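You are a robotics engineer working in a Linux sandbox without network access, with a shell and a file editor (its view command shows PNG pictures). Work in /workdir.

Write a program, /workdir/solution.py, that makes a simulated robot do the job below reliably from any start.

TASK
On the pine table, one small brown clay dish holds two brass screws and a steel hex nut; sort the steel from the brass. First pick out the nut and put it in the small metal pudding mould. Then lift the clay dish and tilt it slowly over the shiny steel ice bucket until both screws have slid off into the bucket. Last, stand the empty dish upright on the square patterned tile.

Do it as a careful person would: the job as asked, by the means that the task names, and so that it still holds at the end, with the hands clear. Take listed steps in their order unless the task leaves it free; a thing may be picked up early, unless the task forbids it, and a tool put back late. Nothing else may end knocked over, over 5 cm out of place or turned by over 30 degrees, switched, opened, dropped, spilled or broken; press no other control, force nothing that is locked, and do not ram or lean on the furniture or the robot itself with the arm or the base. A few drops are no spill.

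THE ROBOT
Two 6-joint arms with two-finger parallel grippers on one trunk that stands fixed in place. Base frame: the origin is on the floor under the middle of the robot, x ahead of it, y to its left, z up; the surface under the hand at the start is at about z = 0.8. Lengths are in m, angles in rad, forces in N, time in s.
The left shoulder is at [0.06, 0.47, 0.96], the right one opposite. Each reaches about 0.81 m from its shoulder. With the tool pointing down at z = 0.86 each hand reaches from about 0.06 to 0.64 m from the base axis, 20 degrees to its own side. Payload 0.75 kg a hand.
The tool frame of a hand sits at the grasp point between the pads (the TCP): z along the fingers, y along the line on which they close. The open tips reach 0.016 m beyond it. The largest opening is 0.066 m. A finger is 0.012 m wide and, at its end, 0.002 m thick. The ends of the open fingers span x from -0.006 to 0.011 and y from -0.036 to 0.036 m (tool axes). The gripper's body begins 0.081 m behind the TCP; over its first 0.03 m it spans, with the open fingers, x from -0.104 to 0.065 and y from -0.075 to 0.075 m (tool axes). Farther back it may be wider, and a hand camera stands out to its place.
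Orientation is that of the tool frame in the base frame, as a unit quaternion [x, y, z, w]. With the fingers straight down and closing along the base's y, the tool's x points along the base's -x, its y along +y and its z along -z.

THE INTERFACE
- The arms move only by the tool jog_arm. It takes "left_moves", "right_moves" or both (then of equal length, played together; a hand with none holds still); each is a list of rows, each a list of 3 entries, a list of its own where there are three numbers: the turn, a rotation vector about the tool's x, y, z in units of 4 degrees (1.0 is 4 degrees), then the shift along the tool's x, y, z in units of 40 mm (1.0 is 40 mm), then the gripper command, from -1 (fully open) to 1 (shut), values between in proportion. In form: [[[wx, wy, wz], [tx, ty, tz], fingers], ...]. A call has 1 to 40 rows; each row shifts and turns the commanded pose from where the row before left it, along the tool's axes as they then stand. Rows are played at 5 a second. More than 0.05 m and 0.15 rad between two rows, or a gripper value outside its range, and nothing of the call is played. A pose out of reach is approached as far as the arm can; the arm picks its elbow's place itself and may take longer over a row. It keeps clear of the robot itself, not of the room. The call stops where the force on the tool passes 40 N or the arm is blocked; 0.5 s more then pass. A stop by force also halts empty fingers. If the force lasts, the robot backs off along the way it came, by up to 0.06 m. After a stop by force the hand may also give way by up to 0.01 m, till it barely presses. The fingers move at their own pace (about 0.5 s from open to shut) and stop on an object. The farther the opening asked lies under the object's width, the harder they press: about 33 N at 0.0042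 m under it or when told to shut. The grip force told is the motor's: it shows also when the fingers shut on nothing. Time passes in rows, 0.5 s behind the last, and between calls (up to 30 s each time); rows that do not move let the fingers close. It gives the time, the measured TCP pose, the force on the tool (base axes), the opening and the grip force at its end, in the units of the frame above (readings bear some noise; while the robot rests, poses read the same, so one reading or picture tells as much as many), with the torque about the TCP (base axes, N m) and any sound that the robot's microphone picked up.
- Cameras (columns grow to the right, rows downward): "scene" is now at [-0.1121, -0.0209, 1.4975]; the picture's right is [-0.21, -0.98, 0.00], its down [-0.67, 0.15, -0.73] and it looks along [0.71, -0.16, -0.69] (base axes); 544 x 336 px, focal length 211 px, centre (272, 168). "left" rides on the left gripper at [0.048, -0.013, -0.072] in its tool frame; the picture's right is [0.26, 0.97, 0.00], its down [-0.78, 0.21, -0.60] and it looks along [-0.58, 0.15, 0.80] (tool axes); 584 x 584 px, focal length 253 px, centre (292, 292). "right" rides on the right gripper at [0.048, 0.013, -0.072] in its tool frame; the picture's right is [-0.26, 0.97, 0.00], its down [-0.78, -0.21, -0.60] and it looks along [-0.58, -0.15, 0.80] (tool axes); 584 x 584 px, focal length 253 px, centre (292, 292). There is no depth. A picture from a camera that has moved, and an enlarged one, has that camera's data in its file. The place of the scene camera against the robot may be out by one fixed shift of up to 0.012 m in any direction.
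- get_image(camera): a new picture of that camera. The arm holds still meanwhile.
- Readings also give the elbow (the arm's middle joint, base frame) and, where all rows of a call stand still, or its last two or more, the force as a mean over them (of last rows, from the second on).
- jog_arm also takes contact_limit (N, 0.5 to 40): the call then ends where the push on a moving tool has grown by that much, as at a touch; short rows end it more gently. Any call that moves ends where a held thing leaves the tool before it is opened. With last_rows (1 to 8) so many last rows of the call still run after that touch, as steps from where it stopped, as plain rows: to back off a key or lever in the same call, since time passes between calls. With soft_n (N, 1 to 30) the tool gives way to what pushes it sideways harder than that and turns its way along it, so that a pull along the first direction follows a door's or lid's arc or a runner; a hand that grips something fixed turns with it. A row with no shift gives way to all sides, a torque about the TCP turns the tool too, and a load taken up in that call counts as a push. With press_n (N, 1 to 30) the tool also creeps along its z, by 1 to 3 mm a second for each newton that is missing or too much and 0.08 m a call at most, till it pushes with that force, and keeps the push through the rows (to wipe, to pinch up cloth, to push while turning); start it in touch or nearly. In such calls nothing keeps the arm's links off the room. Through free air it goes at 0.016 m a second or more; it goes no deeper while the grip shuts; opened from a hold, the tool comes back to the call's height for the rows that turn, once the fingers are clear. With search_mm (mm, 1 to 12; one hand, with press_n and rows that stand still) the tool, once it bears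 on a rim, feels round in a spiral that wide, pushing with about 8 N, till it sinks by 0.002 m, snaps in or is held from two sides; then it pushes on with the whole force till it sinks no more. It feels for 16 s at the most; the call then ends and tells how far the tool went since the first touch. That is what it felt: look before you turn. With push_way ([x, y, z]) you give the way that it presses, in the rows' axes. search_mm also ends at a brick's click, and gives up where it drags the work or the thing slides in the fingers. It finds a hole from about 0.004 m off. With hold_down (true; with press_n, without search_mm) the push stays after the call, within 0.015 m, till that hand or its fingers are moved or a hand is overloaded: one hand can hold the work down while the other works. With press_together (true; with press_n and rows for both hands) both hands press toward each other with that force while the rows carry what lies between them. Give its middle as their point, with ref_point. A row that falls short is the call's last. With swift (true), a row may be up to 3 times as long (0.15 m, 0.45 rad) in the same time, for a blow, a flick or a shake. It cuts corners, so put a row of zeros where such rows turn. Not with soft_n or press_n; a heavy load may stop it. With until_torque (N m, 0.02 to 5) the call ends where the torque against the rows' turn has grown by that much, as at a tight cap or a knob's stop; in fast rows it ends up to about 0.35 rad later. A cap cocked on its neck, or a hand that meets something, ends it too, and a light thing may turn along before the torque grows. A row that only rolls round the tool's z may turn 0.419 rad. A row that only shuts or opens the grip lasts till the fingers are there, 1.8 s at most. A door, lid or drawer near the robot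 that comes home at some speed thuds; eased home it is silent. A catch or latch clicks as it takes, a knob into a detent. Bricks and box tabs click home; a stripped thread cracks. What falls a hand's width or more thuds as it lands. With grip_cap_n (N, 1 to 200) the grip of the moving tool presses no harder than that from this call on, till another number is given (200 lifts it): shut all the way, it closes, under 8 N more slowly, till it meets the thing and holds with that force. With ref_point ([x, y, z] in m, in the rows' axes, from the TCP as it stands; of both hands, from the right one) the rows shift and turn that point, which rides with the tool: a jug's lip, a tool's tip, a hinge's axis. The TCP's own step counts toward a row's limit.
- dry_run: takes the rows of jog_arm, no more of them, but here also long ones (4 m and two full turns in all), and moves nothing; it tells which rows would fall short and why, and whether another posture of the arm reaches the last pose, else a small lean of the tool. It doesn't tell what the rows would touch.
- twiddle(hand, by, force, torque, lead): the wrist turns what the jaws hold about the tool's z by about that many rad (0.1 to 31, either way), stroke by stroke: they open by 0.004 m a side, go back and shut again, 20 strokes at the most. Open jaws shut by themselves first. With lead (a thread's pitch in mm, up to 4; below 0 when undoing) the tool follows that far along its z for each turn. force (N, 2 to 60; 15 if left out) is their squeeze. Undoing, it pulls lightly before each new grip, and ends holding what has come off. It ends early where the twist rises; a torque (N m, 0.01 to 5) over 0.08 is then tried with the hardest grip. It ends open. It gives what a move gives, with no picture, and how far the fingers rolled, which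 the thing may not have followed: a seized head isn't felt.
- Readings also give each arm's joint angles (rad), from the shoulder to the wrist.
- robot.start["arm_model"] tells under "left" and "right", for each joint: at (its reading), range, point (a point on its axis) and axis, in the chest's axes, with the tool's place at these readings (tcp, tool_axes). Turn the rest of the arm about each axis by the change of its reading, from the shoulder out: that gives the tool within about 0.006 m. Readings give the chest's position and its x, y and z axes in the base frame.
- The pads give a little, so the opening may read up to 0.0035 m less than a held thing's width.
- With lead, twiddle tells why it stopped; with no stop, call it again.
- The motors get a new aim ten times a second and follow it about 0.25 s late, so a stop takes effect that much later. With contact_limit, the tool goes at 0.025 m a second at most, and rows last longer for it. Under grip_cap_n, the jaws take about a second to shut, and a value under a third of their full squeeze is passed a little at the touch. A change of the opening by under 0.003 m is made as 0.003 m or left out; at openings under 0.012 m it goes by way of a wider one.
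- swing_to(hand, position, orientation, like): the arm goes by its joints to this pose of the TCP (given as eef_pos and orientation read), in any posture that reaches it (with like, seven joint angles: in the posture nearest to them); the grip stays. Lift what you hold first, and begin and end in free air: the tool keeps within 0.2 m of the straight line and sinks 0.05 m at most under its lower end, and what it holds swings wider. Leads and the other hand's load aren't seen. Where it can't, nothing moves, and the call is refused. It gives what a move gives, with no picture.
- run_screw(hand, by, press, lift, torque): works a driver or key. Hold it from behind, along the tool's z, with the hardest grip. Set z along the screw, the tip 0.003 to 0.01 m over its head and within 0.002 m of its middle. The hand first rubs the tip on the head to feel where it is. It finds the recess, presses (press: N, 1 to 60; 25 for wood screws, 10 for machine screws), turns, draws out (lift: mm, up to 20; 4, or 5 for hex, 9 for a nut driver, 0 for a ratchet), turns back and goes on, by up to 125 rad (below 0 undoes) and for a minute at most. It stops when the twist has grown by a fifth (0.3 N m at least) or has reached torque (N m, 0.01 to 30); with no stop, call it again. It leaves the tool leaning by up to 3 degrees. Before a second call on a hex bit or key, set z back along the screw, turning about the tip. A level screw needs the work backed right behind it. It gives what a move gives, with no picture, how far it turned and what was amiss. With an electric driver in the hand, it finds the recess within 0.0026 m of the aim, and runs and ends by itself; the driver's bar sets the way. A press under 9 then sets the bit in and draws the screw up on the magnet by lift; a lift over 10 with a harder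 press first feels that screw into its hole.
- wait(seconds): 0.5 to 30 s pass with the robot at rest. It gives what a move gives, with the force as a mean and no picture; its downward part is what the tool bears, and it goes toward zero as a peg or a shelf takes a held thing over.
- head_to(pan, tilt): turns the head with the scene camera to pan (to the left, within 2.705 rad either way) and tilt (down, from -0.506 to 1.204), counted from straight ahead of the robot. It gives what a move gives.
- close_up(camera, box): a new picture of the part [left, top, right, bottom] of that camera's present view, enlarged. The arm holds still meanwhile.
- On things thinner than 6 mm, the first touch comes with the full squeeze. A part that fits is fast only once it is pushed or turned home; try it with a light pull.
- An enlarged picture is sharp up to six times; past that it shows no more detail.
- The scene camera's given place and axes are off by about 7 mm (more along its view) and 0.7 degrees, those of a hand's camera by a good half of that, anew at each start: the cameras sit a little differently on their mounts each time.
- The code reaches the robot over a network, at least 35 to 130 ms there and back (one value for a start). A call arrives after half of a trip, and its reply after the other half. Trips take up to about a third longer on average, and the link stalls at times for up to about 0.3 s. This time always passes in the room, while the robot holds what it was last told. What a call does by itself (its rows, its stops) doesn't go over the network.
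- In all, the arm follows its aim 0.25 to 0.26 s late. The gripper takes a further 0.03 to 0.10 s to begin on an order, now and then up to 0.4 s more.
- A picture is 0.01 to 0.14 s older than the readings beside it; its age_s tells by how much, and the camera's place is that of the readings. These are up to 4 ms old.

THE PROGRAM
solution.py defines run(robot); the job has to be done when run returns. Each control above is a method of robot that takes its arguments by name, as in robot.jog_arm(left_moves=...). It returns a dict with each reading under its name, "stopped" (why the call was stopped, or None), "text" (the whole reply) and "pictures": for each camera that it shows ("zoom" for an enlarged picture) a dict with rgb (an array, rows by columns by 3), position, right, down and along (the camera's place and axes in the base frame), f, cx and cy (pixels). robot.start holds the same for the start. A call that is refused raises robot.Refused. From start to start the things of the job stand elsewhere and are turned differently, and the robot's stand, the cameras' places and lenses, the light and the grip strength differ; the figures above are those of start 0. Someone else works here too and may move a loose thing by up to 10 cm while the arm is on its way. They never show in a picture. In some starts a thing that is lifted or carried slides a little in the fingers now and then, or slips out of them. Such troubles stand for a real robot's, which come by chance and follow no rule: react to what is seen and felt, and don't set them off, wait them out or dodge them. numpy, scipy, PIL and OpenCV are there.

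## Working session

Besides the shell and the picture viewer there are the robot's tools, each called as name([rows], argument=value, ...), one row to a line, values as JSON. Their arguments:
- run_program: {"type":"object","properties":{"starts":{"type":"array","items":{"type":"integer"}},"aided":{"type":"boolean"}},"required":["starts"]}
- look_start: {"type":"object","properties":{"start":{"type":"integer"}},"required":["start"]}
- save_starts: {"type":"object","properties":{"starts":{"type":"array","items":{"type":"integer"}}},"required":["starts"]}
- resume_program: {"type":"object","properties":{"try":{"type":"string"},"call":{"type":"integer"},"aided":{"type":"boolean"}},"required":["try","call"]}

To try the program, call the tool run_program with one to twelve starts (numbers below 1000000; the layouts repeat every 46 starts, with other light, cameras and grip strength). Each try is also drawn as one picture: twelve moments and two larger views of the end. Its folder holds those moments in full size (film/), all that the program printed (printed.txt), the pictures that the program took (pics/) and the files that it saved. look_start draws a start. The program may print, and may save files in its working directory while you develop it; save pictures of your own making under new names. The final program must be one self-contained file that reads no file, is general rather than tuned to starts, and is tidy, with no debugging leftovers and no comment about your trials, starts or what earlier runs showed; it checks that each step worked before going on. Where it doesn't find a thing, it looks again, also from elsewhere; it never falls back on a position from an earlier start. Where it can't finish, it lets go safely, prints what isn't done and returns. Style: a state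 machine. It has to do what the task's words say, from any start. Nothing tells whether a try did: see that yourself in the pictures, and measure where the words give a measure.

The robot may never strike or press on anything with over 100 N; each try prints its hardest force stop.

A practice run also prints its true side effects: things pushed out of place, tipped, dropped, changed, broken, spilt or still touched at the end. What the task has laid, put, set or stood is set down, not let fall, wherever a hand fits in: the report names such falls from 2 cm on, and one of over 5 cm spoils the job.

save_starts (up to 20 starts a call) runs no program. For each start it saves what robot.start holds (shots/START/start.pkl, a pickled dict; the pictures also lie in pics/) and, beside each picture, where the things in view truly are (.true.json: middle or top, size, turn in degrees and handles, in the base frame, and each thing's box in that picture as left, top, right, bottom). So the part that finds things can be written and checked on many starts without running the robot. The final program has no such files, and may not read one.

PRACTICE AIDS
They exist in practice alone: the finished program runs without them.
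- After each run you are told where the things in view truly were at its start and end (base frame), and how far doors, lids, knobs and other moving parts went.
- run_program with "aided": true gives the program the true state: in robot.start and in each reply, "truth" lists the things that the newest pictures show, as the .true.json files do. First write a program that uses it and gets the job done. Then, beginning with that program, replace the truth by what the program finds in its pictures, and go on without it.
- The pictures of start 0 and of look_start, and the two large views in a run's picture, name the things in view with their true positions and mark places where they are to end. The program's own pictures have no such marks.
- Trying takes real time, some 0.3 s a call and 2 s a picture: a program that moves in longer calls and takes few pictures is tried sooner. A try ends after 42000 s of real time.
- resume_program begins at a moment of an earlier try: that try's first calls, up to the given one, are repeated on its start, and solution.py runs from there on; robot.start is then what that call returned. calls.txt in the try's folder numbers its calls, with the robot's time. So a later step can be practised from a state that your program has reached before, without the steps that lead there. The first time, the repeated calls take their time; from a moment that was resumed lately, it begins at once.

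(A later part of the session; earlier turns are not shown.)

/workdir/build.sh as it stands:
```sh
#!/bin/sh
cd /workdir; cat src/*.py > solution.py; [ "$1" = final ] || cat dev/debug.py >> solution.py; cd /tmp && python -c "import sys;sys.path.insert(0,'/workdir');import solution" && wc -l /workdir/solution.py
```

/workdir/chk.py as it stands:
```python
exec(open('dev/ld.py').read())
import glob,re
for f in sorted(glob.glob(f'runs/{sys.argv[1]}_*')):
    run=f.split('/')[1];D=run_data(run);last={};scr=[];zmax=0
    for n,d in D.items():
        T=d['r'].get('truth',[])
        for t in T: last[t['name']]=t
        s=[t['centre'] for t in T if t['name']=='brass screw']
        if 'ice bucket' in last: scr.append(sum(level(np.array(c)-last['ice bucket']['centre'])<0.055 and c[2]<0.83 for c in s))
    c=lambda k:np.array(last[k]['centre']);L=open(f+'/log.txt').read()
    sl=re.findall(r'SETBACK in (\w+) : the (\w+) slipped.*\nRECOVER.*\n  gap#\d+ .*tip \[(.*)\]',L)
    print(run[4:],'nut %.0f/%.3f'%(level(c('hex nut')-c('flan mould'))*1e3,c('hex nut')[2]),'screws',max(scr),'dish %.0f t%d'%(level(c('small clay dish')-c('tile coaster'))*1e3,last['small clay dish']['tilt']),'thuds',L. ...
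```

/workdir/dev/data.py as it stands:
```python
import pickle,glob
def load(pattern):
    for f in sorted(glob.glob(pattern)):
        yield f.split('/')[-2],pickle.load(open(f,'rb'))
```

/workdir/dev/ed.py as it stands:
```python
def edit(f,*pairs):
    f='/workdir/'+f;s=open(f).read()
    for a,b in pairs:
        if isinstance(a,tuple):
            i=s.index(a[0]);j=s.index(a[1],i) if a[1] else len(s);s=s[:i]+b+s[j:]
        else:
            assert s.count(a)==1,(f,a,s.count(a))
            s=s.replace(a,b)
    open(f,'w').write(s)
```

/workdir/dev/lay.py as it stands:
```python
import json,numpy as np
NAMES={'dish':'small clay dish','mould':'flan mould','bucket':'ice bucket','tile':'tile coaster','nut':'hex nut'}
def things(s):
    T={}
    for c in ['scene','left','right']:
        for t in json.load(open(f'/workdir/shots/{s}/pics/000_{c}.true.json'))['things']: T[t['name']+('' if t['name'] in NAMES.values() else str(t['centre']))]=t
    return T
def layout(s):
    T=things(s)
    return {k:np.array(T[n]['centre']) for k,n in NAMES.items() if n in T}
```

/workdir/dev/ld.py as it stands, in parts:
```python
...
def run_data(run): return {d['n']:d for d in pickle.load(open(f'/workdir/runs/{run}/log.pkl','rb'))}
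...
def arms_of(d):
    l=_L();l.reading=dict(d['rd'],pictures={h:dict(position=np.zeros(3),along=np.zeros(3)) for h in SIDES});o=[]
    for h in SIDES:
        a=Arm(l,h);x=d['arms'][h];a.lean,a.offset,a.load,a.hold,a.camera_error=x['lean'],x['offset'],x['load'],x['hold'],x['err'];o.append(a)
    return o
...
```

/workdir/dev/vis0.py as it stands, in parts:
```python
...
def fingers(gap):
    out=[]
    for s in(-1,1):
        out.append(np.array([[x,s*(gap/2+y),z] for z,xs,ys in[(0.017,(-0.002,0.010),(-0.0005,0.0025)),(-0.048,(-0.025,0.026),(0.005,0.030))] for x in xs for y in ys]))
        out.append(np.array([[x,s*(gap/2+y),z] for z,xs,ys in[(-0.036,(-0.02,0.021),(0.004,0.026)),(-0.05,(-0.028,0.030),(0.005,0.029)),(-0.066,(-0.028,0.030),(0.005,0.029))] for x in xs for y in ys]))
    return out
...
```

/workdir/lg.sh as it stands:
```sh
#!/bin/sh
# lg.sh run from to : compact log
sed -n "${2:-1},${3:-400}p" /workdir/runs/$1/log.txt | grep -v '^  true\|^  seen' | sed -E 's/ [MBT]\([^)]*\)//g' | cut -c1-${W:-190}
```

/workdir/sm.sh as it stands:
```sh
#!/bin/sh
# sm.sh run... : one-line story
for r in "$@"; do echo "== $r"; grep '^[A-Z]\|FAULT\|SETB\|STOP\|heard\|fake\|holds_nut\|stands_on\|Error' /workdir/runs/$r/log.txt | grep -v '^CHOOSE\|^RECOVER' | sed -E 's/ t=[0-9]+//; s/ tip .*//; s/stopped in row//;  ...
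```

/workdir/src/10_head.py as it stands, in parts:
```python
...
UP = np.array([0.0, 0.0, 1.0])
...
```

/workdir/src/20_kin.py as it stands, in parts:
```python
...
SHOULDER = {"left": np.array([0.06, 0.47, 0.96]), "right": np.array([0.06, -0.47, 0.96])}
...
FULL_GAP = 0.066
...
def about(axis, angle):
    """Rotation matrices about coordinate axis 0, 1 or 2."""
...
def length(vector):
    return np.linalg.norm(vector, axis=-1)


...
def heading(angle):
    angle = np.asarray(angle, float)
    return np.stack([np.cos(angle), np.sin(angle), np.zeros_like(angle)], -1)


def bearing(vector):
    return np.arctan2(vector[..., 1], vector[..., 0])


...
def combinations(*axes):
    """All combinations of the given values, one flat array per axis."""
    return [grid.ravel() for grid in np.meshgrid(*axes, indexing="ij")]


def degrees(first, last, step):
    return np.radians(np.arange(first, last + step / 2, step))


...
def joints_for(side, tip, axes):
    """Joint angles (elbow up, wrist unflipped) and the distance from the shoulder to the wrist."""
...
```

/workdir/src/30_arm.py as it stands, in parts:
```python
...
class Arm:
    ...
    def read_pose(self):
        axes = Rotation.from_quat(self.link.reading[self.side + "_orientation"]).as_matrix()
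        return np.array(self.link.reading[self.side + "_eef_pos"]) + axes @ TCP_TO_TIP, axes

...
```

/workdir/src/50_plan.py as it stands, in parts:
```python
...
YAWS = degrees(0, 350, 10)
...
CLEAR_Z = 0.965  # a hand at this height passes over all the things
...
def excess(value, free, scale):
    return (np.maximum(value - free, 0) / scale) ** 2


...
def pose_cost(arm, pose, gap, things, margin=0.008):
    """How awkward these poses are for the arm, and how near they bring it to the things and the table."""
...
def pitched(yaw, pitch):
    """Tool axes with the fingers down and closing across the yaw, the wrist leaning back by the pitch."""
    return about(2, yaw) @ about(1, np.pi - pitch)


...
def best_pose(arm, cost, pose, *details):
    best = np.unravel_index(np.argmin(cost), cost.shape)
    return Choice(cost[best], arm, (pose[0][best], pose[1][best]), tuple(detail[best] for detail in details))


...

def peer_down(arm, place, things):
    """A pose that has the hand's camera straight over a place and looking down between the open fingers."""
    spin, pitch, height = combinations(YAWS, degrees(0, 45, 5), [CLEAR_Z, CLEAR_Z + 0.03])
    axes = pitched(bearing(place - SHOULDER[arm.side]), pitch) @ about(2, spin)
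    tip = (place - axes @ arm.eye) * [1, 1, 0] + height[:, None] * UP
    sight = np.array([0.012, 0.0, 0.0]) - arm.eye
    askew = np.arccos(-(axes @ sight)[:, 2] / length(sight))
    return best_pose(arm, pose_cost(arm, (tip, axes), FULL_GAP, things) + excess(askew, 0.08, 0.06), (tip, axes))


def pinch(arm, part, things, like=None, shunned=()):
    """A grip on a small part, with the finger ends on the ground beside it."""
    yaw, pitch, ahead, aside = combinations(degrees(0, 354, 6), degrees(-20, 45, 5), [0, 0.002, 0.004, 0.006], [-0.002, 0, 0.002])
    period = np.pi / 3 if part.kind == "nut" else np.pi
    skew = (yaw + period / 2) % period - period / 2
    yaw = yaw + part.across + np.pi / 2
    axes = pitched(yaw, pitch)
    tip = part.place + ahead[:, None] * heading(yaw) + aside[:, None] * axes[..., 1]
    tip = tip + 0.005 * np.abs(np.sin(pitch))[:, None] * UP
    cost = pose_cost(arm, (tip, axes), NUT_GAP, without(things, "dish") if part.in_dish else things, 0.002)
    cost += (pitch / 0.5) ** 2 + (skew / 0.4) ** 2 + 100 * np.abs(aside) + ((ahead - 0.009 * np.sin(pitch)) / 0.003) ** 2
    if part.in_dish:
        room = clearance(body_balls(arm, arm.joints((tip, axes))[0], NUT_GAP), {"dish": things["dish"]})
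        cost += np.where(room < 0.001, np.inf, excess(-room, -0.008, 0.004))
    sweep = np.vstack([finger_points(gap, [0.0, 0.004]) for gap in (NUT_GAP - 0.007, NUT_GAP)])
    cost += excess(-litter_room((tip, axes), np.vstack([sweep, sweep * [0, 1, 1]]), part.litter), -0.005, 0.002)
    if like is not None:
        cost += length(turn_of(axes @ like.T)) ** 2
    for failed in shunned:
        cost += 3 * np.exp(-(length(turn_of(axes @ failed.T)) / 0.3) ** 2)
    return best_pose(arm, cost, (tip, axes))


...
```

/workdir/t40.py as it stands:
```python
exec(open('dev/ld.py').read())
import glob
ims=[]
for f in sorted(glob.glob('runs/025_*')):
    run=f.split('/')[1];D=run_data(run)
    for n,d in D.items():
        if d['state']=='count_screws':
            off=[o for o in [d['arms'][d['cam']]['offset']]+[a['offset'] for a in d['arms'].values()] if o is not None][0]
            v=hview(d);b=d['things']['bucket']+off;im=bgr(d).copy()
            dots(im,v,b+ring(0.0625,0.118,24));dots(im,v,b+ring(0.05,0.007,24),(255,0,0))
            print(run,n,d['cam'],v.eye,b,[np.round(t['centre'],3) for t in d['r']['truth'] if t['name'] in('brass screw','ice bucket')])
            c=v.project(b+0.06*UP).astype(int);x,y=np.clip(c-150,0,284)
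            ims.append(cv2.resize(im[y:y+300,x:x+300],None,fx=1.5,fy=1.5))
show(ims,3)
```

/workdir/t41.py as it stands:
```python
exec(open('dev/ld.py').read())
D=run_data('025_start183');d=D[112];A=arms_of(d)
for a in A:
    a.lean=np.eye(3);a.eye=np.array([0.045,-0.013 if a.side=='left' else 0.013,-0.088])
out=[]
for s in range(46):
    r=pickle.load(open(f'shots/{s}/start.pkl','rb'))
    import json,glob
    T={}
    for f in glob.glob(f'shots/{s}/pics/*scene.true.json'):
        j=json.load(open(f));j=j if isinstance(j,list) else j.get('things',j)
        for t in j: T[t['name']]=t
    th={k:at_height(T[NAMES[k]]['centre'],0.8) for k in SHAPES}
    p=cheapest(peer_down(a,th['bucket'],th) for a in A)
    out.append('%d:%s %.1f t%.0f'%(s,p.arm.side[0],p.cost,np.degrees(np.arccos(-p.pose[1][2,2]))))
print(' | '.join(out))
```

```bash
cd /workdir && cat > e.py <<'E'
exec(open('dev/ed.py').read())
edit('src/50_plan.py',(('def peer_down','def pinch'),'''def peer_down(arm, place, things):
    """A pose that has the hand's camera over a place and looking at it between the open fingers."""
    spin, pitch, back = combinations(YAWS, degrees(0, 50, 5), [0.0, 0.02, 0.04, 0.06])
    yaw = bearing(place - SHOULDER[arm.side])
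    axes = pitched(yaw, pitch) @ about(2, spin)
    tip = (place - back[:, None] * heading(yaw) - axes @ arm.eye) * [1, 1, 0] + CLEAR_Z * UP
    sight, wanted = place - tip - axes @ arm.eye, axes @ ([0.012, 0.0, 0.0] - arm.eye)
    askew = np.arccos((sight * wanted).sum(1) / length(sight) / length(wanted))
    cost = pose_cost(arm, (tip, axes), FULL_GAP, things) + excess(askew, 0.08, 0.06) + (back / 0.03) ** 2
    return best_pose(arm, cost, (tip, axes))


'''))
E
python e.py && ./build.sh && python t41.py
```

```text
1775 /workdir/solution.py
0:l 2.2 t30 | 1:l 0.9 t25 | 2:l 1.3 t30 | 3:l 0.8 t25 | 4:l 0.8 t25 | 5:l 0.8 t25 | 6:l 0.9 t25 | 7:l 1.0 t25 | 8:l 0.9 t25 | 9:l 0.9 t25 | 10:l 0.8 t25 | 11:l 0.8 t25 | 12:l 0.9 t25 | 13:l 1.5 t30 | 14:l 0.9 t25 | 15:l 1.4 t30 | 16:l 1.3 t30 | 17:l 0.9 t25 | 18:l 0.9 t25 | 19:l 0.9 t25 | 20:l 0.8 t25 | 21:l 0.9 t25 | 22:l 0.9 t25 | 23:l 2.6 t30 | 24:l 0.9 t25 | 25:l 0.9 t25 | 26:l 0.9 t25 | 27:l 4.2 t35 | 28:l 0.9 t25 | 29:l 0.9 t25 | 30:l 2.3 t30 | 31:l 0.9 t25 | 32:l 1.3 t25 | 33:l 0.8 t25 | 34:l 0.9 t25 | 35:l 0.9 t25 | 36:l 1.6 t30 | 37:l 1.3 t30 | 38:l 0.8 t25 | 39:l 0.8 t25 | 40:l 0.9 t25 | 41:l 1.4 t30 | 42:l 0.9 t25 | 43:l 0.9 t25 | 44:l 0.9 t25 | 45:l 0.9 t25
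```

run_program(starts=[168,211,207,184,197,220,199,186], aided=true)

```text
start 168: the program ran to its end; ended at 212 s after 186 calls; force stops 0; side effects: none; picture: runs/026_start168/film.png
truly, at the start (base frame, m): hex nut middle [0.581, -0.06, 0.81], turned 93.0 degrees; flan mould middle [0.39, 0.063, 0.824], turned 178.0 degrees; small clay dish middle [0.57, -0.06, 0.817], turned 90.0 degrees; ice bucket middle [0.61, 0.11, 0.859], turned 90.0 degrees; brass screw middle [0.562, -0.037, 0.81], turned 89.0 degrees; brass screw middle [0.569, -0.08, 0.81], turned 96.0 degrees; tile coaster middle [0.55, -0.215, 0.804], turned 56.0 degrees
truly, at the end (base frame, m): flan mould middle [0.39, 0.063, 0.824], turned 178.0 degrees; small clay dish middle [0.545, -0.216, 0.825], turned 115.0 degrees; ice bucket middle [0.64, 0.169, 0.859], turned 87.0 degrees; brass screw middle [0.637, 0.178, 0.807], turned -113.0 degrees; brass screw middle [0.639, 0.163, 0.808], turned 67.0 degrees; tile coaster middle [0.55, -0.215, 0.804], turned 56.0 degrees
['the bucket is not where it was']

start 211: the program ran to its end; ended at 283 s after 258 calls; force stops 0; side effects: none; picture: runs/026_start211/film.png
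truly, at the start (base frame, m): hex nut middle [0.581, -0.126, 0.81], turned 93.0 degrees; flan mould middle [0.488, 0.119, 0.824], turned -56.0 degrees; small clay dish middle [0.57, -0.126, 0.817], turned 90.0 degrees; ice bucket middle [0.61, 0.044, 0.859], turned 90.0 degrees; brass screw middle [0.562, -0.103, 0.81], turned 89.0 degrees; brass screw middle [0.569, -0.146, 0.81], turned 96.0 degrees; tile coaster middle [0.435, -0.285, 0.804], turned 69.0 degrees
truly, at the end (base frame, m): hex nut middle [0.492, 0.108, 0.808], turned 106.0 degrees; flan mould middle [0.488, 0.119, 0.824], turned -56.0 degrees; small clay dish middle [0.436, -0.281, 0.825], turned -57.0 degrees; ice bucket middle [0.61, 0.044, 0.859], turned 90.0 degrees; brass screw middle [0.604, 0.063, 0.807], turned 159.0 degrees; brass screw middle [0.596, 0.022, 0.808], turned 138.0 degrees; tile coaster middle [0.435, -0.285, 0.804], turned 69.0 degrees
truly, parts that move: olive pitter lever turns from 0 (shut) to 80 (open) degrees: -0 at the start, -0 to -0 on the way, -0 at the end

start 207: the program ran to its end; ended at 276 s after 250 calls; force stops 0; side effects: none; picture: runs/026_start207/film.png
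truly, at the start (base frame, m): hex nut middle [0.531, -0.157, 0.81], turned 93.0 degrees; flan mould middle [0.37, 0.023, 0.824], turned -71.0 degrees; small clay dish middle [0.52, -0.157, 0.817], turned 90.0 degrees; ice bucket middle [0.565, 0.041, 0.859], turned 87.0 degrees; brass screw middle [0.519, -0.177, 0.81], turned 96.0 degrees; tile coaster middle [0.52, -0.415, 0.804], turned 45.0 degrees
truly, at the end (base frame, m): flan mould middle [0.37, 0.023, 0.824], turned -71.0 degrees; small clay dish middle [0.523, -0.416, 0.825], turned 41.0 degrees; ice bucket middle [0.565, 0.041, 0.859], turned 87.0 degrees; brass screw middle [0.558, 0.019, 0.807], turned 130.0 degrees; brass screw middle [0.584, 0.049, 0.808], turned 128.0 degrees; tile coaster middle [0.52, -0.415, 0.804], turned 45.0 degrees
truly, parts that move: almond cracker lever turns from 0 (shut) to 80 (open) degrees: -0 at the start, -0 to -0 on the way, -0 at the end; olive pitter lever turns from 0 (shut) to 80 (open) degrees: -0 at the start, -0 to -0 on the way, -0 at the end

start 184: the program ran to its end; ended at 145 s after 127 calls; force stops 0; side effects: none; picture: runs/026_start184/film.png
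truly, at the start (base frame, m): hex nut middle [0.531, -0.122, 0.81], turned 93.0 degrees; flan mould middle [0.381, -0.036, 0.824], turned 66.0 degrees; small clay dish middle [0.52, -0.122, 0.817], turned 90.0 degrees; ice bucket middle [0.56, 0.048, 0.859], turned 90.0 degrees; brass screw middle [0.519, -0.142, 0.81], turned 96.0 degrees; tile coaster middle [0.537, -0.261, 0.804], turned 41.0 degrees
truly, at the end (base frame, m): hex nut middle [0.39, -0.033, 0.808], turned 84.0 degrees; flan mould middle [0.381, -0.036, 0.824], turned 66.0 degrees; small clay dish middle [0.535, -0.262, 0.825], turned 3.0 degrees; ice bucket middle [0.56, 0.048, 0.859], turned 90.0 degrees; brass screw middle [0.579, 0.051, 0.808], turned -6.0 degrees; brass screw middle [0.54, 0.052, 0.807], turned 87.0 degrees; tile coaster middle [0.537, -0.261, 0.804], turned 41.0 degrees
truly, parts that move: olive pitter lever turns from 0 (shut) to 80 (open) degrees: -0 at the start, -0 to -0 on the way, -0 at the end; almond cracker lever turns from 0 (shut) to 80 (open) degrees: -0 at the start, -0 to -0 on the way, -0 at the end

start 197: the program ran to its end; ended at 342 s after 299 calls; force stops 0; side effects: none; picture: runs/026_start197/film.png
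truly, at the start (base frame, m): hex nut middle [0.581, -0.017, 0.81], turned 93.0 degrees; flan mould middle [0.449, 0.003, 0.824], turned -93.0 degrees; small clay dish middle [0.57, -0.017, 0.817], turned 90.0 degrees; ice bucket middle [0.61, 0.153, 0.859], turned 90.0 degrees; brass screw middle [0.562, 0.006, 0.81], turned 89.0 degrees; brass screw middle [0.569, -0.037, 0.81], turned 96.0 degrees; tile coaster middle [0.459, -0.197, 0.804], turned 172.0 degrees
truly, at the end (base frame, m): flan mould middle [0.449, 0.003, 0.824], turned -93.0 degrees; small clay dish middle [0.47, -0.206, 0.825], turned -60.0 degrees; ice bucket middle [0.61, 0.153, 0.859], turned 90.0 degrees; tile coaster middle [0.459, -0.197, 0.804], turned 172.0 degrees
truly, parts that move: olive pitter lever turns from 0 (shut) to 80 (open) degrees: -0 at the start, -0 to -0 on the way, -0 at the end; almond cracker lever turns from 0 (shut) to 80 (open) degrees: -0 at the start, -0 to -0 on the way, -0 at the end
["the fingers did not close on the dish's wall alone"]

start 220: the program ran to its end; ended at 282 s after 251 calls; force stops 0; side effects: none; picture: runs/026_start220/film.png
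truly, at the start (base frame, m): flan mould middle [0.438, 0.239, 0.824], turned 23.0 degrees; small clay dish middle [0.57, -0.027, 0.817], turned 90.0 degrees; ice bucket middle [0.61, 0.143, 0.859], turned 90.0 degrees; tile coaster middle [0.531, -0.252, 0.804], turned 142.0 degrees
truly, at the end (base frame, m): hex nut middle [0.442, 0.232, 0.808], turned -160.0 degrees; flan mould middle [0.438, 0.239, 0.824], turned 23.0 degrees; small clay dish middle [0.527, -0.251, 0.825], turned -20.0 degrees; ice bucket middle [0.61, 0.143, 0.859], turned 90.0 degrees; brass screw middle [0.633, 0.161, 0.807], turned 129.0 degrees; brass screw middle [0.617, 0.164, 0.808], turned -65.0 degrees; tile coaster middle [0.531, -0.252, 0.804], turned 142.0 degrees

start 199: the program ran to its end; ended at 212 s after 182 calls; force stops 0; side effects: none; picture: runs/026_start199/film.png
truly, at the start (base frame, m): flan mould middle [0.371, 0.12, 0.824], turned -116.0 degrees; small clay dish middle [0.52, -0.078, 0.817], turned 90.0 degrees; ice bucket middle [0.56, 0.092, 0.859], turned 90.0 degrees; tile coaster middle [0.487, -0.26, 0.804], turned -105.0 degrees
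truly, at the end (base frame, m): hex nut middle [0.38, 0.134, 0.808], turned 118.0 degrees; flan mould middle [0.374, 0.124, 0.824], turned -112.0 degrees; small clay dish middle [0.488, -0.259, 0.825], turned 62.0 degrees; ice bucket middle [0.56, 0.092, 0.859], turned 90.0 degrees; brass screw middle [0.581, 0.076, 0.808], turned -119.0 degrees; brass screw middle [0.552, 0.101, 0.807], turned 60.0 degrees; tile coaster middle [0.487, -0.26, 0.804], turned -105.0 degrees
truly, parts that move: olive pitter lever turns from 0 (shut) to 80 (open) degrees: -0 at the start, -0 to -0 on the way, -0 at the end
['the dish is not where it was']

start 186: the program ran to its end; ended at 274 s after 243 calls; force stops 0; side effects: brass screw on the floor; kernel dish was dropped, not set down; picture: runs/026_start186/film.png
truly, at the start (base frame, m): hex nut middle [0.531, -0.077, 0.81], turned 93.0 degrees; flan mould middle [0.38, 0.095, 0.824], turned -55.0 degrees; small clay dish middle [0.52, -0.077, 0.817], turned 90.0 degrees; ice bucket middle [0.56, 0.093, 0.859], turned 90.0 degrees; brass screw middle [0.519, -0.097, 0.81], turned 96.0 degrees; tile coaster middle [0.492, -0.223, 0.804], turned -91.0 degrees
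truly, at the end (base frame, m): hex nut middle [0.382, 0.105, 0.808], turned 123.0 degrees; flan mould middle [0.378, 0.094, 0.824], turned -55.0 degrees; small clay dish middle [0.292, -0.085, 0.017], turned -35.0 degrees; ice bucket middle [0.56, 0.093, 0.859], turned 90.0 degrees; tile coaster middle [0.492, -0.223, 0.804], turned -91.0 degrees
Not done: the screws are not both in the bucket; the dish is not on the tile
Setbacks: the dish slipped from the fingers; the dish slipped from the fingers; the dish is not to be found; the dish is not to be found; the dish is not to be found; the dish is not to be found; the dish is not to be found
```

```bash
cd /workdir && ./sm.sh 026_start186 026_start197 026_start168; python chk.py 026; W=170 ./lg.sh 026_start186 30 110
```

```text
== 026_start186
SURVEY #0|PICK_PART #17|PUT_PART #36| holds_nut True 1857 1.41|SURVEY #55|PICK_DISH #62|HAND_OVER #80|SURVEY #93|PICK_DISH #100|POUR_SCREWS #115| STOP 116 8 (left hand): the held thing left the tool| !! pour_screws : the dish slipped from the fingers|SURVEY #119|PICK_DISH #131|POUR_SCREWS #148| STOP 149 8 (left hand): the held thing left the tool| 149 ['heard: thud, thud']| !! pour_screws : the dish slipped from the fingers|SURVEY #152| !! find_things : the dish is not to be found|SURVEY #171| !! find_things : the dish is not to be found|SURVEY #189| !! find_things : the dish is not to be found|SURVEY #207| !! find_things : the dish is not to be found|SURVEY #225| !! find_things : the dish is not to be found|GIVE_UP #242|END True False False ['the dish slipped from the fingers', 'the dish slipped from the fingers', 'the dish is not to be found', 'the dish is not to be found', 'the dish i

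== 026_start197
SURVEY #0|PICK_PART #17|PUT_PART #34| holds_nut True 2393 1.22|SURVEY #51|PICK_DISH #58|HAND_OVER #75|SURVEY #87|PICK_DISH #94|POUR_SCREWS #109| 115 ['heard: thud, thud']|HAND_OVER #119|SURVEY #132|COUNT_SCREWS #144|SURVEY #147| stands_on_tile False 0 [-28.7 326.9 -0. ]|PICK_DISH #159| !! pick_dish : the fingers did not close on the dish's wall alone|SURVEY #189| stands_on_tile False 0 [ 3. 414.9 -0. ]|PICK_DISH #201|HAND_OVER #216|SURVEY #228| stands_on_tile False 0 [-29.2 326.7 -0. ]|PICK_DISH #240|STAND_DISH #267|SURVEY #285| stands_on_tile True 0 [ 11.8 -10.7 8. ]|END True True True ["the fingers did not close on the dish's wall alone"]|

== 026_start168
SURVEY #0|PICK_PART #17|PUT_PART #36| holds_nut True 2302 1.21|SURVEY #52|PICK_DISH #59| !! pick_dish : the bucket is not where it was|SURVEY #65|PICK_DISH #77|POUR_SCREWS #96| 102 ['heard: thud, thud']|HAND_OVER #106|SURVEY #118|COUNT_SCREWS #130|SURVEY #133| stands_on_tile False 20 [-113.3 128.3 0. ]|PICK_DISH #145|STAND_DISH #161|SURVEY #172| stands_on_tile True 0 [-2.2 -1.6 8. ]|END True True True ['the bucket is not where it was']|

start168 nut 12/0.808 screws 2 dish 5 t0 thuds 2 HO 1 look 0 [] loose 0 regrip 2
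start184 nut 9/0.808 screws 2 dish 2 t0 thuds 2 HO 0 look 0 [] loose 0 regrip 1
start186 nut 12/0.808 screws 0 dish 243 t0 thuds 2 HO 1 look 0 [('pour_screws', 'dish', '0.93'), ('pour_screws', 'dish', '0.94')] loose 0 regrip 3
start197 nut 10/0.808 screws 2 dish 14 t0 thuds 2 HO 3 look 0 [] loose 0 regrip 4
start199 nut 12/0.808 screws 2 dish 1 t0 thuds 1 HO 1 look 0 [] loose 0 regrip 2
start207 nut 8/0.808 screws 2 dish 3 t0 thuds 2 HO 3 look 0 [] loose 0 regrip 4
start211 nut 12/0.808 screws 2 dish 4 t0 thuds 2 HO 3 look 0 [] loose 4 regrip 3
start220 nut 8/0.808 screws 2 dish 4 t0 thuds 2 HO 2 look 0 [] loose 5 regrip 3
SURVEY #55 t=55 right
    find_nut None [0.01]
CHOOSE_DISH_GRIP #62 t=60 right
  plan pick_dish right cost 6.5 tilt 14 stretch 0.527
PICK_DISH #62 t=60 right
  gap#63 0.026 -> 0.0261 0.1 tip [ 0.299 -0.471  1.147]
  sight#69 dish off [-31.6 -14.3   3.5] lean [0.6 6.1] [1. 1. 1. 1.]
  sight#71 dish off [-30.  -19.2   1.2] lean [0.6 6.4] [0.94 0.94 0.94 0.94]
  sight#76 dish off [-29.8 -18.8   1.7] lean [0.6 6.7] [1. 1. 1. 1.]
  glide#77 miss [-1.7  1.5  0.7] F [-13.5, -10.4, 3.9]
  gap#78 0.000 -> 0.0043 23.1 tip [ 0.475 -0.112  0.813]
CHOOSE_WAY #79 t=82 right
  hold#80 poured False [46.6 -0.  11.3] up in tool [-0.01 -0.27 -0.96] gap 0.0043 D(0.515,-0.080,0.842 t2) S(0.505,-0.058,0.835 t2) S(0.514,-0.101,0.836 t2)
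  plan hand_over right cost 6.4 tilt 16 stretch 0.514
HAND_OVER #80 t=82 right
  look#84 tile None
    resemblance tile 0.96 1123
  load#85 off [-29.8 -18.8   1.7] was [-29.8 -18.8   1.7] D(0.381,-0.060,0.854 t1) S(0.392,-0.039,0.848 t1) S(0.365,-0.073,0.848 t1)
  gap#92 0.020 -> 0.0201 0.0 tip [ 0.338 -0.052  0.818]
SURVEY #93 t=100 right
    find_nut None [0.01]
CHOOSE_DISH_GRIP #100 t=104 right
  plan pick_dish left cost 2.3 tilt 23 stretch 0.526
PICK_DISH #100 t=104 left
  gap#101 0.026 -> 0.0261 0.1 tip [0.301 0.471 1.149]
  look#105 bucket None
    resemblance bucket 0.80 6402
    resemblance bucket 0.92 4234
  sight#107 dish off [-34.3  -8.1   3.7] lean [-0.2 -3.8] [1. 1. 1. 1.]
  sight#109 dish off [-34.6 -11.2   2.9] lean [-0.3 -2.9] [1. 1. 1. 1.]
  sight#111 dish off [-34.5 -10.8   1.7] lean [-0.1 -3. ] [0.94 0.94 0.94 0.94]
  glide#112 miss [ 0.7  0.2 -0.8] F [-6.5, 15.0, 4.0]
  gap#113 0.000 -> 0.0079 22.9 tip [ 0.323 -0.068  0.811]
CHOOSE_WAY #114 t=122 left
  hold#115 poured False [51.2 -0.  13.3] up in tool [-0.31  0.21 -0.93] gap 0.0079 D(0.378,-0.052,0.839 t1) S(0.390,-0.033,0.832 t1) S(0.361,-0.065,0.832 t1)
  plan pour_screws left cost 1.2 tilt 22 stretch 0.565
POUR_SCREWS #115 t=122 left
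    STOP 116 stopped in row 8 (left hand): the held thing left the tool; the commanded pose is now the measured one
  !! SETBACK in pour_screws : the dish slipped from the fingers
RECOVER #116 t=125 left
  gap#117 0.020 -> 0.0201 0.1 tip [ 0.322 -0.065  0.93 ]
SURVEY #119 t=130 left
    find_nut None [0.01]
CHOOSE_DISH_GRIP #131 t=135 left
  plan pick_dish left cost 1.9 tilt 23 stretch 0.513
PICK_DISH #131 t=135 left
  gap#132 0.026 -> 0.0261 0.1 tip [0.298 0.472 1.15 ]
  look#136 bucket None
    resemblance bucket nan 2333
    resemblance bucket nan 1064
  look#137 tile [-3. -3.]
  sight#138 dish off [-36.2 -10.2   5. ] lean [-0.5 -3.7] [1. 1. 1. 1.]
  sight#141 dish off [-34.8 -12.4   3. ] lean [-0.6 -2.6] [1. 1. 1. 1.]
  sight#144 dish off [-34.5 -12.1   1.8] lean [-0.7 -2.8] [0.95 0.95 0.95 0.94]
  glide#145 miss [ 0.   1.4 -0.8] F [0.5, -2.8, 5.6]
  gap#146 0.000 -> 0.0053 22.6 tip [ 0.297 -0.075  0.811]
CHOOSE_WAY #147 t=158 left
  hold#148 poured False [47.8  0.   8.2] up in tool [-0.29  0.16 -0.94] gap 0.0053 D(0.351,-0.061,0.850 t5) S(0.372,-0.048,0.845 t5) S(0.361,-0.085,0.845 t5)
  plan pour_screws left cost 2.0 tilt 19 stretch 0.574
POUR_SCREWS #148 t=158 left
    STOP 149 stopped in row 8 (left hand): the held thing left the tool; the commanded pose is now the measured one
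     149 ['heard: thud, thud']
  !! SETBACK in pour_screws : the dish slipped from the fingers
RECOVER #149 t=161 left
  gap#150 0.020 -> 0.0201 0.0 tip [ 0.296 -0.075  0.94 ]
SURVEY #152 t=166 left
  !! SETBACK in find_things : the dish is not to be found
RECOVER #170 t=190 left
SURVEY #171 t=192 left
  !! SETBACK in find_things : the dish is not to be found
RECOVER #188 t=210 left
SURVEY #189 t=212 left
  !! SETBACK in find_things : the dish is not to be found
RECOVER #206 t=231 left
SURVEY #207 t=233 left
```

View /workdir/runs/026_start186/film.png

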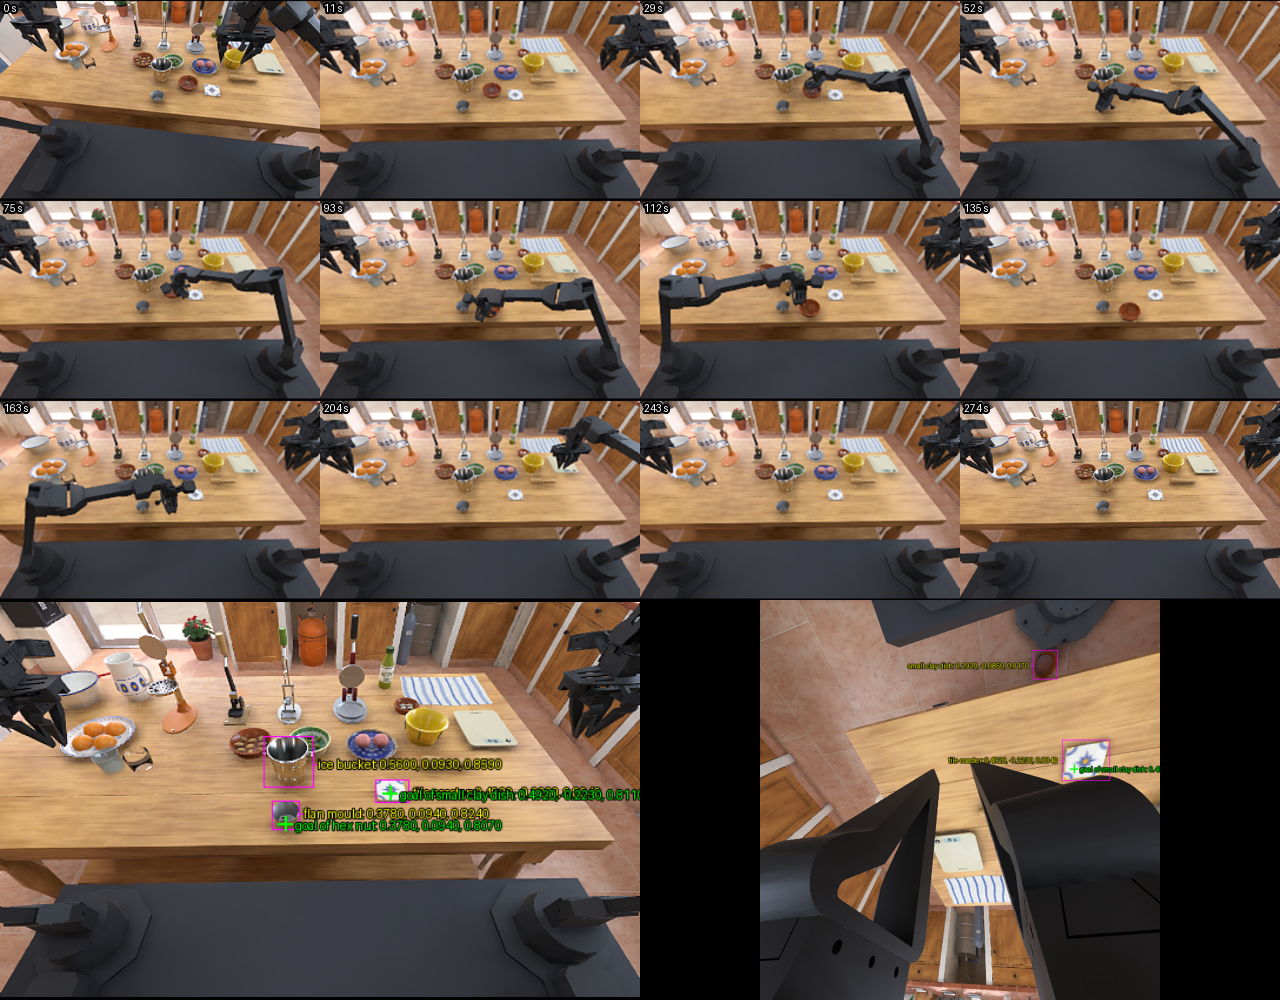

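```bash
cd /workdir && cat > t42.py <<'E'
exec(open('dev/ld.py').read())
import glob,re,os
for f in sorted(glob.glob('runs/0*')):
    run=f.split('/')[1]
    if not os.path.exists(f+'/log.pkl'): continue
    L=open(f+'/log.txt').read()
    if 'FAULT' in L: continue
    ms=list(re.finditer(r'SETBACK in (\w+) : the (\w+) slipped.*\nRECOVER #(\d+).*\n  gap#\d+ .*tip \[(.*)\]',L))
    if not ms: continue
    D=run_data(run)
    for m in ms:
        n=int(m[3]);nm=NAMES.get(m[2])
        b=[(k,t) for k,d in D.items() for t in d['r'].get('truth',[]) if t['name']==nm]
        pre=[t for k,t in b if k<=n];post=[t for k,t in b if k>n]
        st=re.findall(r'STOP (\d+) stopped in row (\d+)',L[:m.start()])
        g=re.findall(r'gap#\d+ 0.000 -> (\S+) (\S+)',L[:m.start()])[-1]
        print(run,m[1],m[2],'row',st[-1][1] if st and int(st[-1][0])>=n-1 else '-','grip',g,'tip',m[4],'pre',np.round(pre[-1]['centre'],3) if pre else None,'post',(np.round(post[0]['centre'],3),post[0]['tilt']) if post else None)
E
python t42.py; ls -d runs/0* | wc -l
```

```text
109Traceback (most recent call last):
  File "/workdir/t42.py", line 6, in <module>
    L=open(f+'/log.txt').read()
      ~~~~^^^^^^^^^^^^^^
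FileNotFoundError: [Errno 2] No such file or directory: 'runs/005_start3/log.txt'
```

```bash
cd /workdir && sed -i "s#if not os.path.exists(f+'/log.pkl'): continue#if not (os.path.exists(f+'/log.pkl') and os.path.exists(f+'/log.txt')): continue#" t42.py && python t42.py; for r in runs/0*; do [ -f $r/log.txt ] && grep -l "left the tool" $r/log.txt; done | tr '\n' ' '
```

```text
014_start3 survey nut row 10 grip ('0.0188', '26.0') tip 0.34  0.582 0.97  pre [0.335 0.339 0.94 ] post (array([0.344, 0.566, 0.804]), 180)
014_start8 pour_screws dish row 15 grip ('0.0043', '20.6') tip 0.483 0.127 1.022 pre [0.521 0.133 0.96 ] post (array([0.486, 0.245, 0.853]), 67)
015_start7 stand_dish dish row 7 grip ('0.0043', '23.2') tip  0.414 -0.05   0.847 pre [0.414 0.033 0.843] post (array([ 0.445, -0.003,  0.817]), 0)
018_start10 pour_screws dish row 8 grip ('0.0042', '22.4') tip 0.479 0.113 0.944 pre [0.523 0.108 0.843] post (array([0.495, 0.101, 0.817]), 0)
019_start10 pour_screws dish row 7 grip ('0.0042', '21.8') tip 0.477 0.116 0.921 pre [0.519 0.112 0.844] post (array([0.511, 0.112, 0.817]), 0)
019_start22 stand_dish dish row 5 grip ('0.0041', '33.3') tip 0.391 0.041 0.855 pre [0.432 0.066 0.838] post (array([0.431, 0.069, 0.817]), 0)
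024_start127 stand_dish dish row 9 grip ('0.0068', '23.8') tip  0.449 -0.087  0.852 pre [0.439 0.009 0.839] post (array([ 0.484, -0.042,  0.817]), 0)
024_start128 pour_screws dish row 7 grip ('0.0086', '33.1') tip  0.505 -0.009  0.93  pre [ 0.566 -0.017  0.846] post (array([ 0.537, -0.008,  0.817]), 0)
024_start136 glide dish row 9 grip ('0.0040', '32.1') tip 0.521 0.099 0.848 pre [0.57  0.089 0.817] post (array([0.573, 0.095, 0.817]), 0)
024_start137 hand_over dish row 10 grip ('0.0082', '33.1') tip  0.441 -0.051  0.85  pre [ 0.52  -0.035  0.826] post (array([ 0.505, -0.037,  0.817]), 0)
025_start168 pour_screws dish row 27 grip ('0.0075', '32.2') tip 0.532 0.018 0.983 pre [0.518 0.448 0.924] post (array([ 0.501, -0.026,  0.817]), 180)
025_start168 put_part screw row 12 grip ('0.0069', '31.6') tip  0.588 -0.117  0.947 pre None post None
026_start186 pour_screws dish row 8 grip ('0.0079', '22.9') tip  0.322 -0.065  0.93  pre [ 0.378 -0.052  0.839] post (array([ 0.353, -0.054,  0.817]), 0)
026_start186 pour_screws dish row 8 grip ('0.0053', '22.6') tip  0.296 -0.075  0.94  pre [ 0.351 -0.061  0.85 ] post (array([ 0.292, -0.085,  0.017]), 0)
runs/010_start3/log.txt runs/014_start3/log.txt runs/014_start8/log.txt runs/015_start7/log.txt runs/017_start3/log.txt runs/018_start10/log.txt runs/019_start10/log.txt runs/019_start22/log.txt runs/020_start31/log.txt runs/024_start127/log.txt runs/024_start128/log.txt runs/024_start136/log.txt runs/024_start137/log.txt runs/025_start168/log.txt runs/026_start186/log.txt 
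```

```bash
cd /workdir && W=170 ./lg.sh 026_start197 84 150; sed -i 's/025_\*/026_*/' t40.py; python t40.py >/dev/null
```

```text
    find_nut None [0.01]
COUNT_SCREWS #144 t=171 left
  gap#145 0.066 -> 0.0660 0.0 tip [0.299 0.466 1.153]
SURVEY #147 t=183 left
    find_nut None [0.01]
    stands_on_tile False 0 [-28.7 326.9  -0. ]
CHOOSE_DISH_GRIP #159 t=188 left
  plan pick_dish right cost 3.8 tilt 31 stretch 0.572
PICK_DISH #159 t=188 right
  gap#160 0.026 -> 0.0260 0.1 tip [ 0.3   -0.473  1.146]
  look#164 bucket None
    resemblance bucket 0.72 12707
    resemblance bucket 0.65 10311
  sight#166 dish off [-22.2   3.9   1.8] lean [-0.1 -0.1] [1.   1.   1.   0.99]
  sight#168 dish off [-22.2   3.9  -0.9] lean [ 0.4 -0.2] [0.07 0.91 0.27 0.94]
  sight#174 dish off [-21.9   6.   -1.3] lean [1.1 0.6] [0.97 0.97 0.96 0.98]
  sight#180 dish off [-11.7  12.7  -2.6] lean [1.1 0. ] [0.99 0.99 0.99 0.99]
  glide#181 miss [-14.4 -37.5  10.5] F [10.3, 19.4, -4.6]
  gap#186 0.000 -> 0.0000 22.4 tip [0.395 0.186 0.801]
  gap#187 0.026 -> 0.0256 0.0 tip [0.401 0.186 0.806]
  !! SETBACK in pick_dish : the fingers did not close on the dish's wall alone
RECOVER #188 t=228 right
SURVEY #189 t=230 right
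    find_nut None [0.15]
    stands_on_tile False 0 [  3.  414.9  -0. ]
CHOOSE_DISH_GRIP #201 t=236 right
  plan pick_dish left cost 21.5 tilt 14 stretch 0.394
PICK_DISH #201 t=236 left
  gap#202 0.026 -> 0.0260 0.1 tip [0.302 0.469 1.154]
  sight#208 dish off [-23.7  11.6   3.1] lean [1.  0.7] [1. 1. 1. 1.]
  sight#210 dish off [-22.6  10.8   1.3] lean [1.1 1.2] [1. 1. 1. 1.]
  sight#212 dish off [-22.3  10.4   1. ] lean [1.  1.4] [0.99 0.99 0.99 1.  ]
  glide#213 miss [-0.1  1.3 -0.6] F [-10.7, 8.7, 4.2]
  gap#214 0.000 -> 0.0040 29.0 tip [0.417 0.227 0.811]
CHOOSE_WAY #215 t=256 left
  hold#216 poured True [48.2  0.  10.1] up in tool [ 0.    0.25 -0.97] gap 0.004 N(0.455,0.011,0.808 t0) D(0.463,0.227,0.847 t1)
  plan hand_over left cost 21.6 tilt 14 stretch 0.427
HAND_OVER #216 t=256 left
  look#219 bucket [ 4.2 -1.3]
  load#221 off [-22.3  10.4   1. ] was [-22.3  10.4   1. ] N(0.455,0.011,0.808 t0) D(0.429,0.124,0.854 t0)
  gap#227 0.020 -> 0.0200 0.0 tip [0.386 0.139 0.811]
SURVEY #228 t=271 left
    find_nut None [0.01]
    stands_on_tile False 0 [-29.2 326.7  -0. ]
CHOOSE_DISH_GRIP #240 t=276 left
  plan pick_dish right cost 4.6 tilt 31 stretch 0.579
PICK_DISH #240 t=276 right
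  gap#241 0.026 -> 0.0260 0.2 tip [ 0.305 -0.472  1.171]
  look#245 bucket None
    resemblance bucket 0.58 12960
    resemblance bucket 0.66 11893
  sight#247 dish off [-22.    3.7   1. ] lean [ 0.1 -0.2] [1. 1. 1. 1.]
  sight#253 dish off [-24.1   4.4  -0.9] lean [-0.5 -0.4] [0.97 0.96 0.97 0.96]
  sight#259 dish off [-24.3   4.2  -1.7] lean [ 0.3 -0.5] [0.99 0.99 0.99 0.97]
  glide#260 miss [-2.4 -2.6  6.1] F [-12.8, -20.2, 3.6]
  gap#265 0.000 -> 0.0060 29.6 tip [0.379 0.123 0.814]
CHOOSE_WAY #266 t=309 right
  hold#267 poured True [51.9 -0.  18. ] up in tool [-0.45 -0.23 -0.87] gap 0.0058 N(0.455,0.011,0.808 t0) D(0.428,0.118,0.852 t1)
  plan stand_dish right cost 0.0 tilt 30 stretch 0.474
STAND_DISH #267 t=309 right
  look#271 tile None
```

View /workdir/v/a.png

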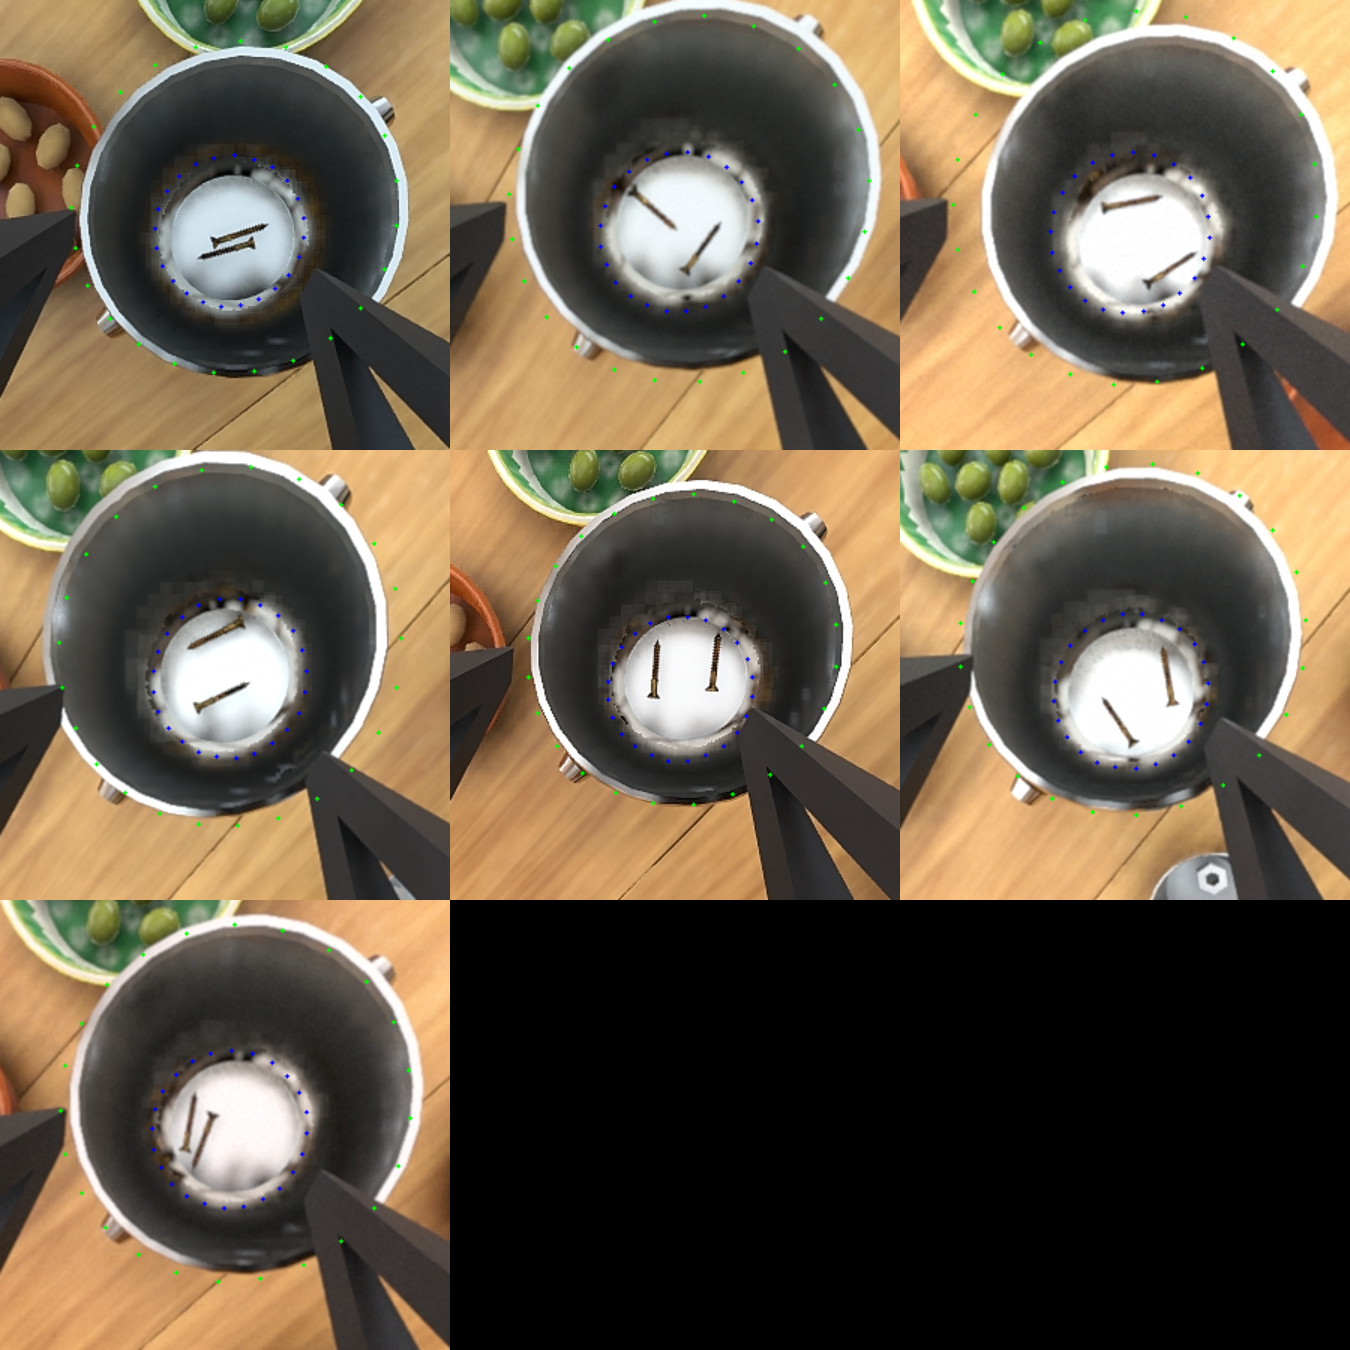

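```bash
cd /workdir && cat > t43.py <<'E'
exec(open('dev/ld.py').read())
D=run_data('026_start197')
for n in sorted(D):
    if 166<=n<=190 or 247<=n<=268:
        d=D[n];a=arms_of(d)[1];print(n,d['cam'],'q',a.q,'tip',a.read_pose[0],'stretch %.3f'%joints_for('right',*a.read_pose)[1],d['rd']['right_wrist_force'],[np.round(t['centre'],3) for t in d['r'].get('truth',[]) if t['name']==NAMES['dish']])
E
python t43.py; sed -n 169,190p runs/026_start197/calls.txt | cut -c1-260
```

```text
166 right q [ 0.974  0.674  0.979  0.18   0.991 -0.855] tip [0.392 0.072 0.944] stretch 0.560 [-7.3, -11.8, 0.1] [array([0.432, 0.126, 0.817])]
168 right q [ 1.058  0.888  0.887  0.136  0.833 -0.78 ] tip [0.373 0.126 0.856] stretch 0.570 [-3.6, -7.2, 1.8] [array([0.444, 0.198, 0.817])]
174 right q [ 1.096  1.248  0.279  0.106  0.958 -0.695] tip [0.38  0.19  0.841] stretch 0.605 [1.0, 0.6, 2.9] [array([0.444, 0.198, 0.817])]
180 right q [ 1.084  1.236  0.401  0.143  0.834 -0.731] tip [0.386 0.189 0.814] stretch 0.603 [3.9, 11.8, 4.1] [array([0.454, 0.205, 0.817])]
247 right q [ 0.953  0.719  0.901  0.209  1.028 -0.876] tip [0.403 0.075 0.944] stretch 0.569 [-13.4, -20.0, -2.4] [array([0.432, 0.126, 0.817])]
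253 right q [ 1.054  0.883  0.908  0.155  0.848 -0.789] tip [0.368 0.12  0.851] stretch 0.568 [-5.3, -8.6, 2.3] [array([0.432, 0.126, 0.817])]
259 right q [ 1.049  0.929  0.935  0.155  0.771 -0.805] tip [0.374 0.118 0.817] stretch 0.565 [-3.0, -3.3, 1.5] [array([0.432, 0.126, 0.817])]
267 right q [ 1.042  0.901  0.883  0.173  0.845 -0.815] tip [0.376 0.122 0.85 ] stretch 0.570 [0.8, 2.1, -10.4] [array([0.428, 0.118, 0.852])]
169 204.5 s jog_arm
170 205.8 s jog_arm
171 206.7 s jog_arm
172 207.7 s jog_arm
173 208.7 s jog_arm
174 208.8 s get_image
175 210.5 s jog_arm
176 212.0 s jog_arm
177 213.0 s jog_arm
178 214.0 s jog_arm
179 215.0 s jog_arm
180 215.1 s get_image
181 217.2 s jog_arm
182 218.2 s jog_arm
183 219.2 s jog_arm
184 220.2 s jog_arm
185 221.2 s jog_arm
186 222.8 s jog_arm
187 224.8 s jog_arm
188 227.8 s jog_arm
189 230.2 s jog_arm
190 235.6 s jog_arm
```

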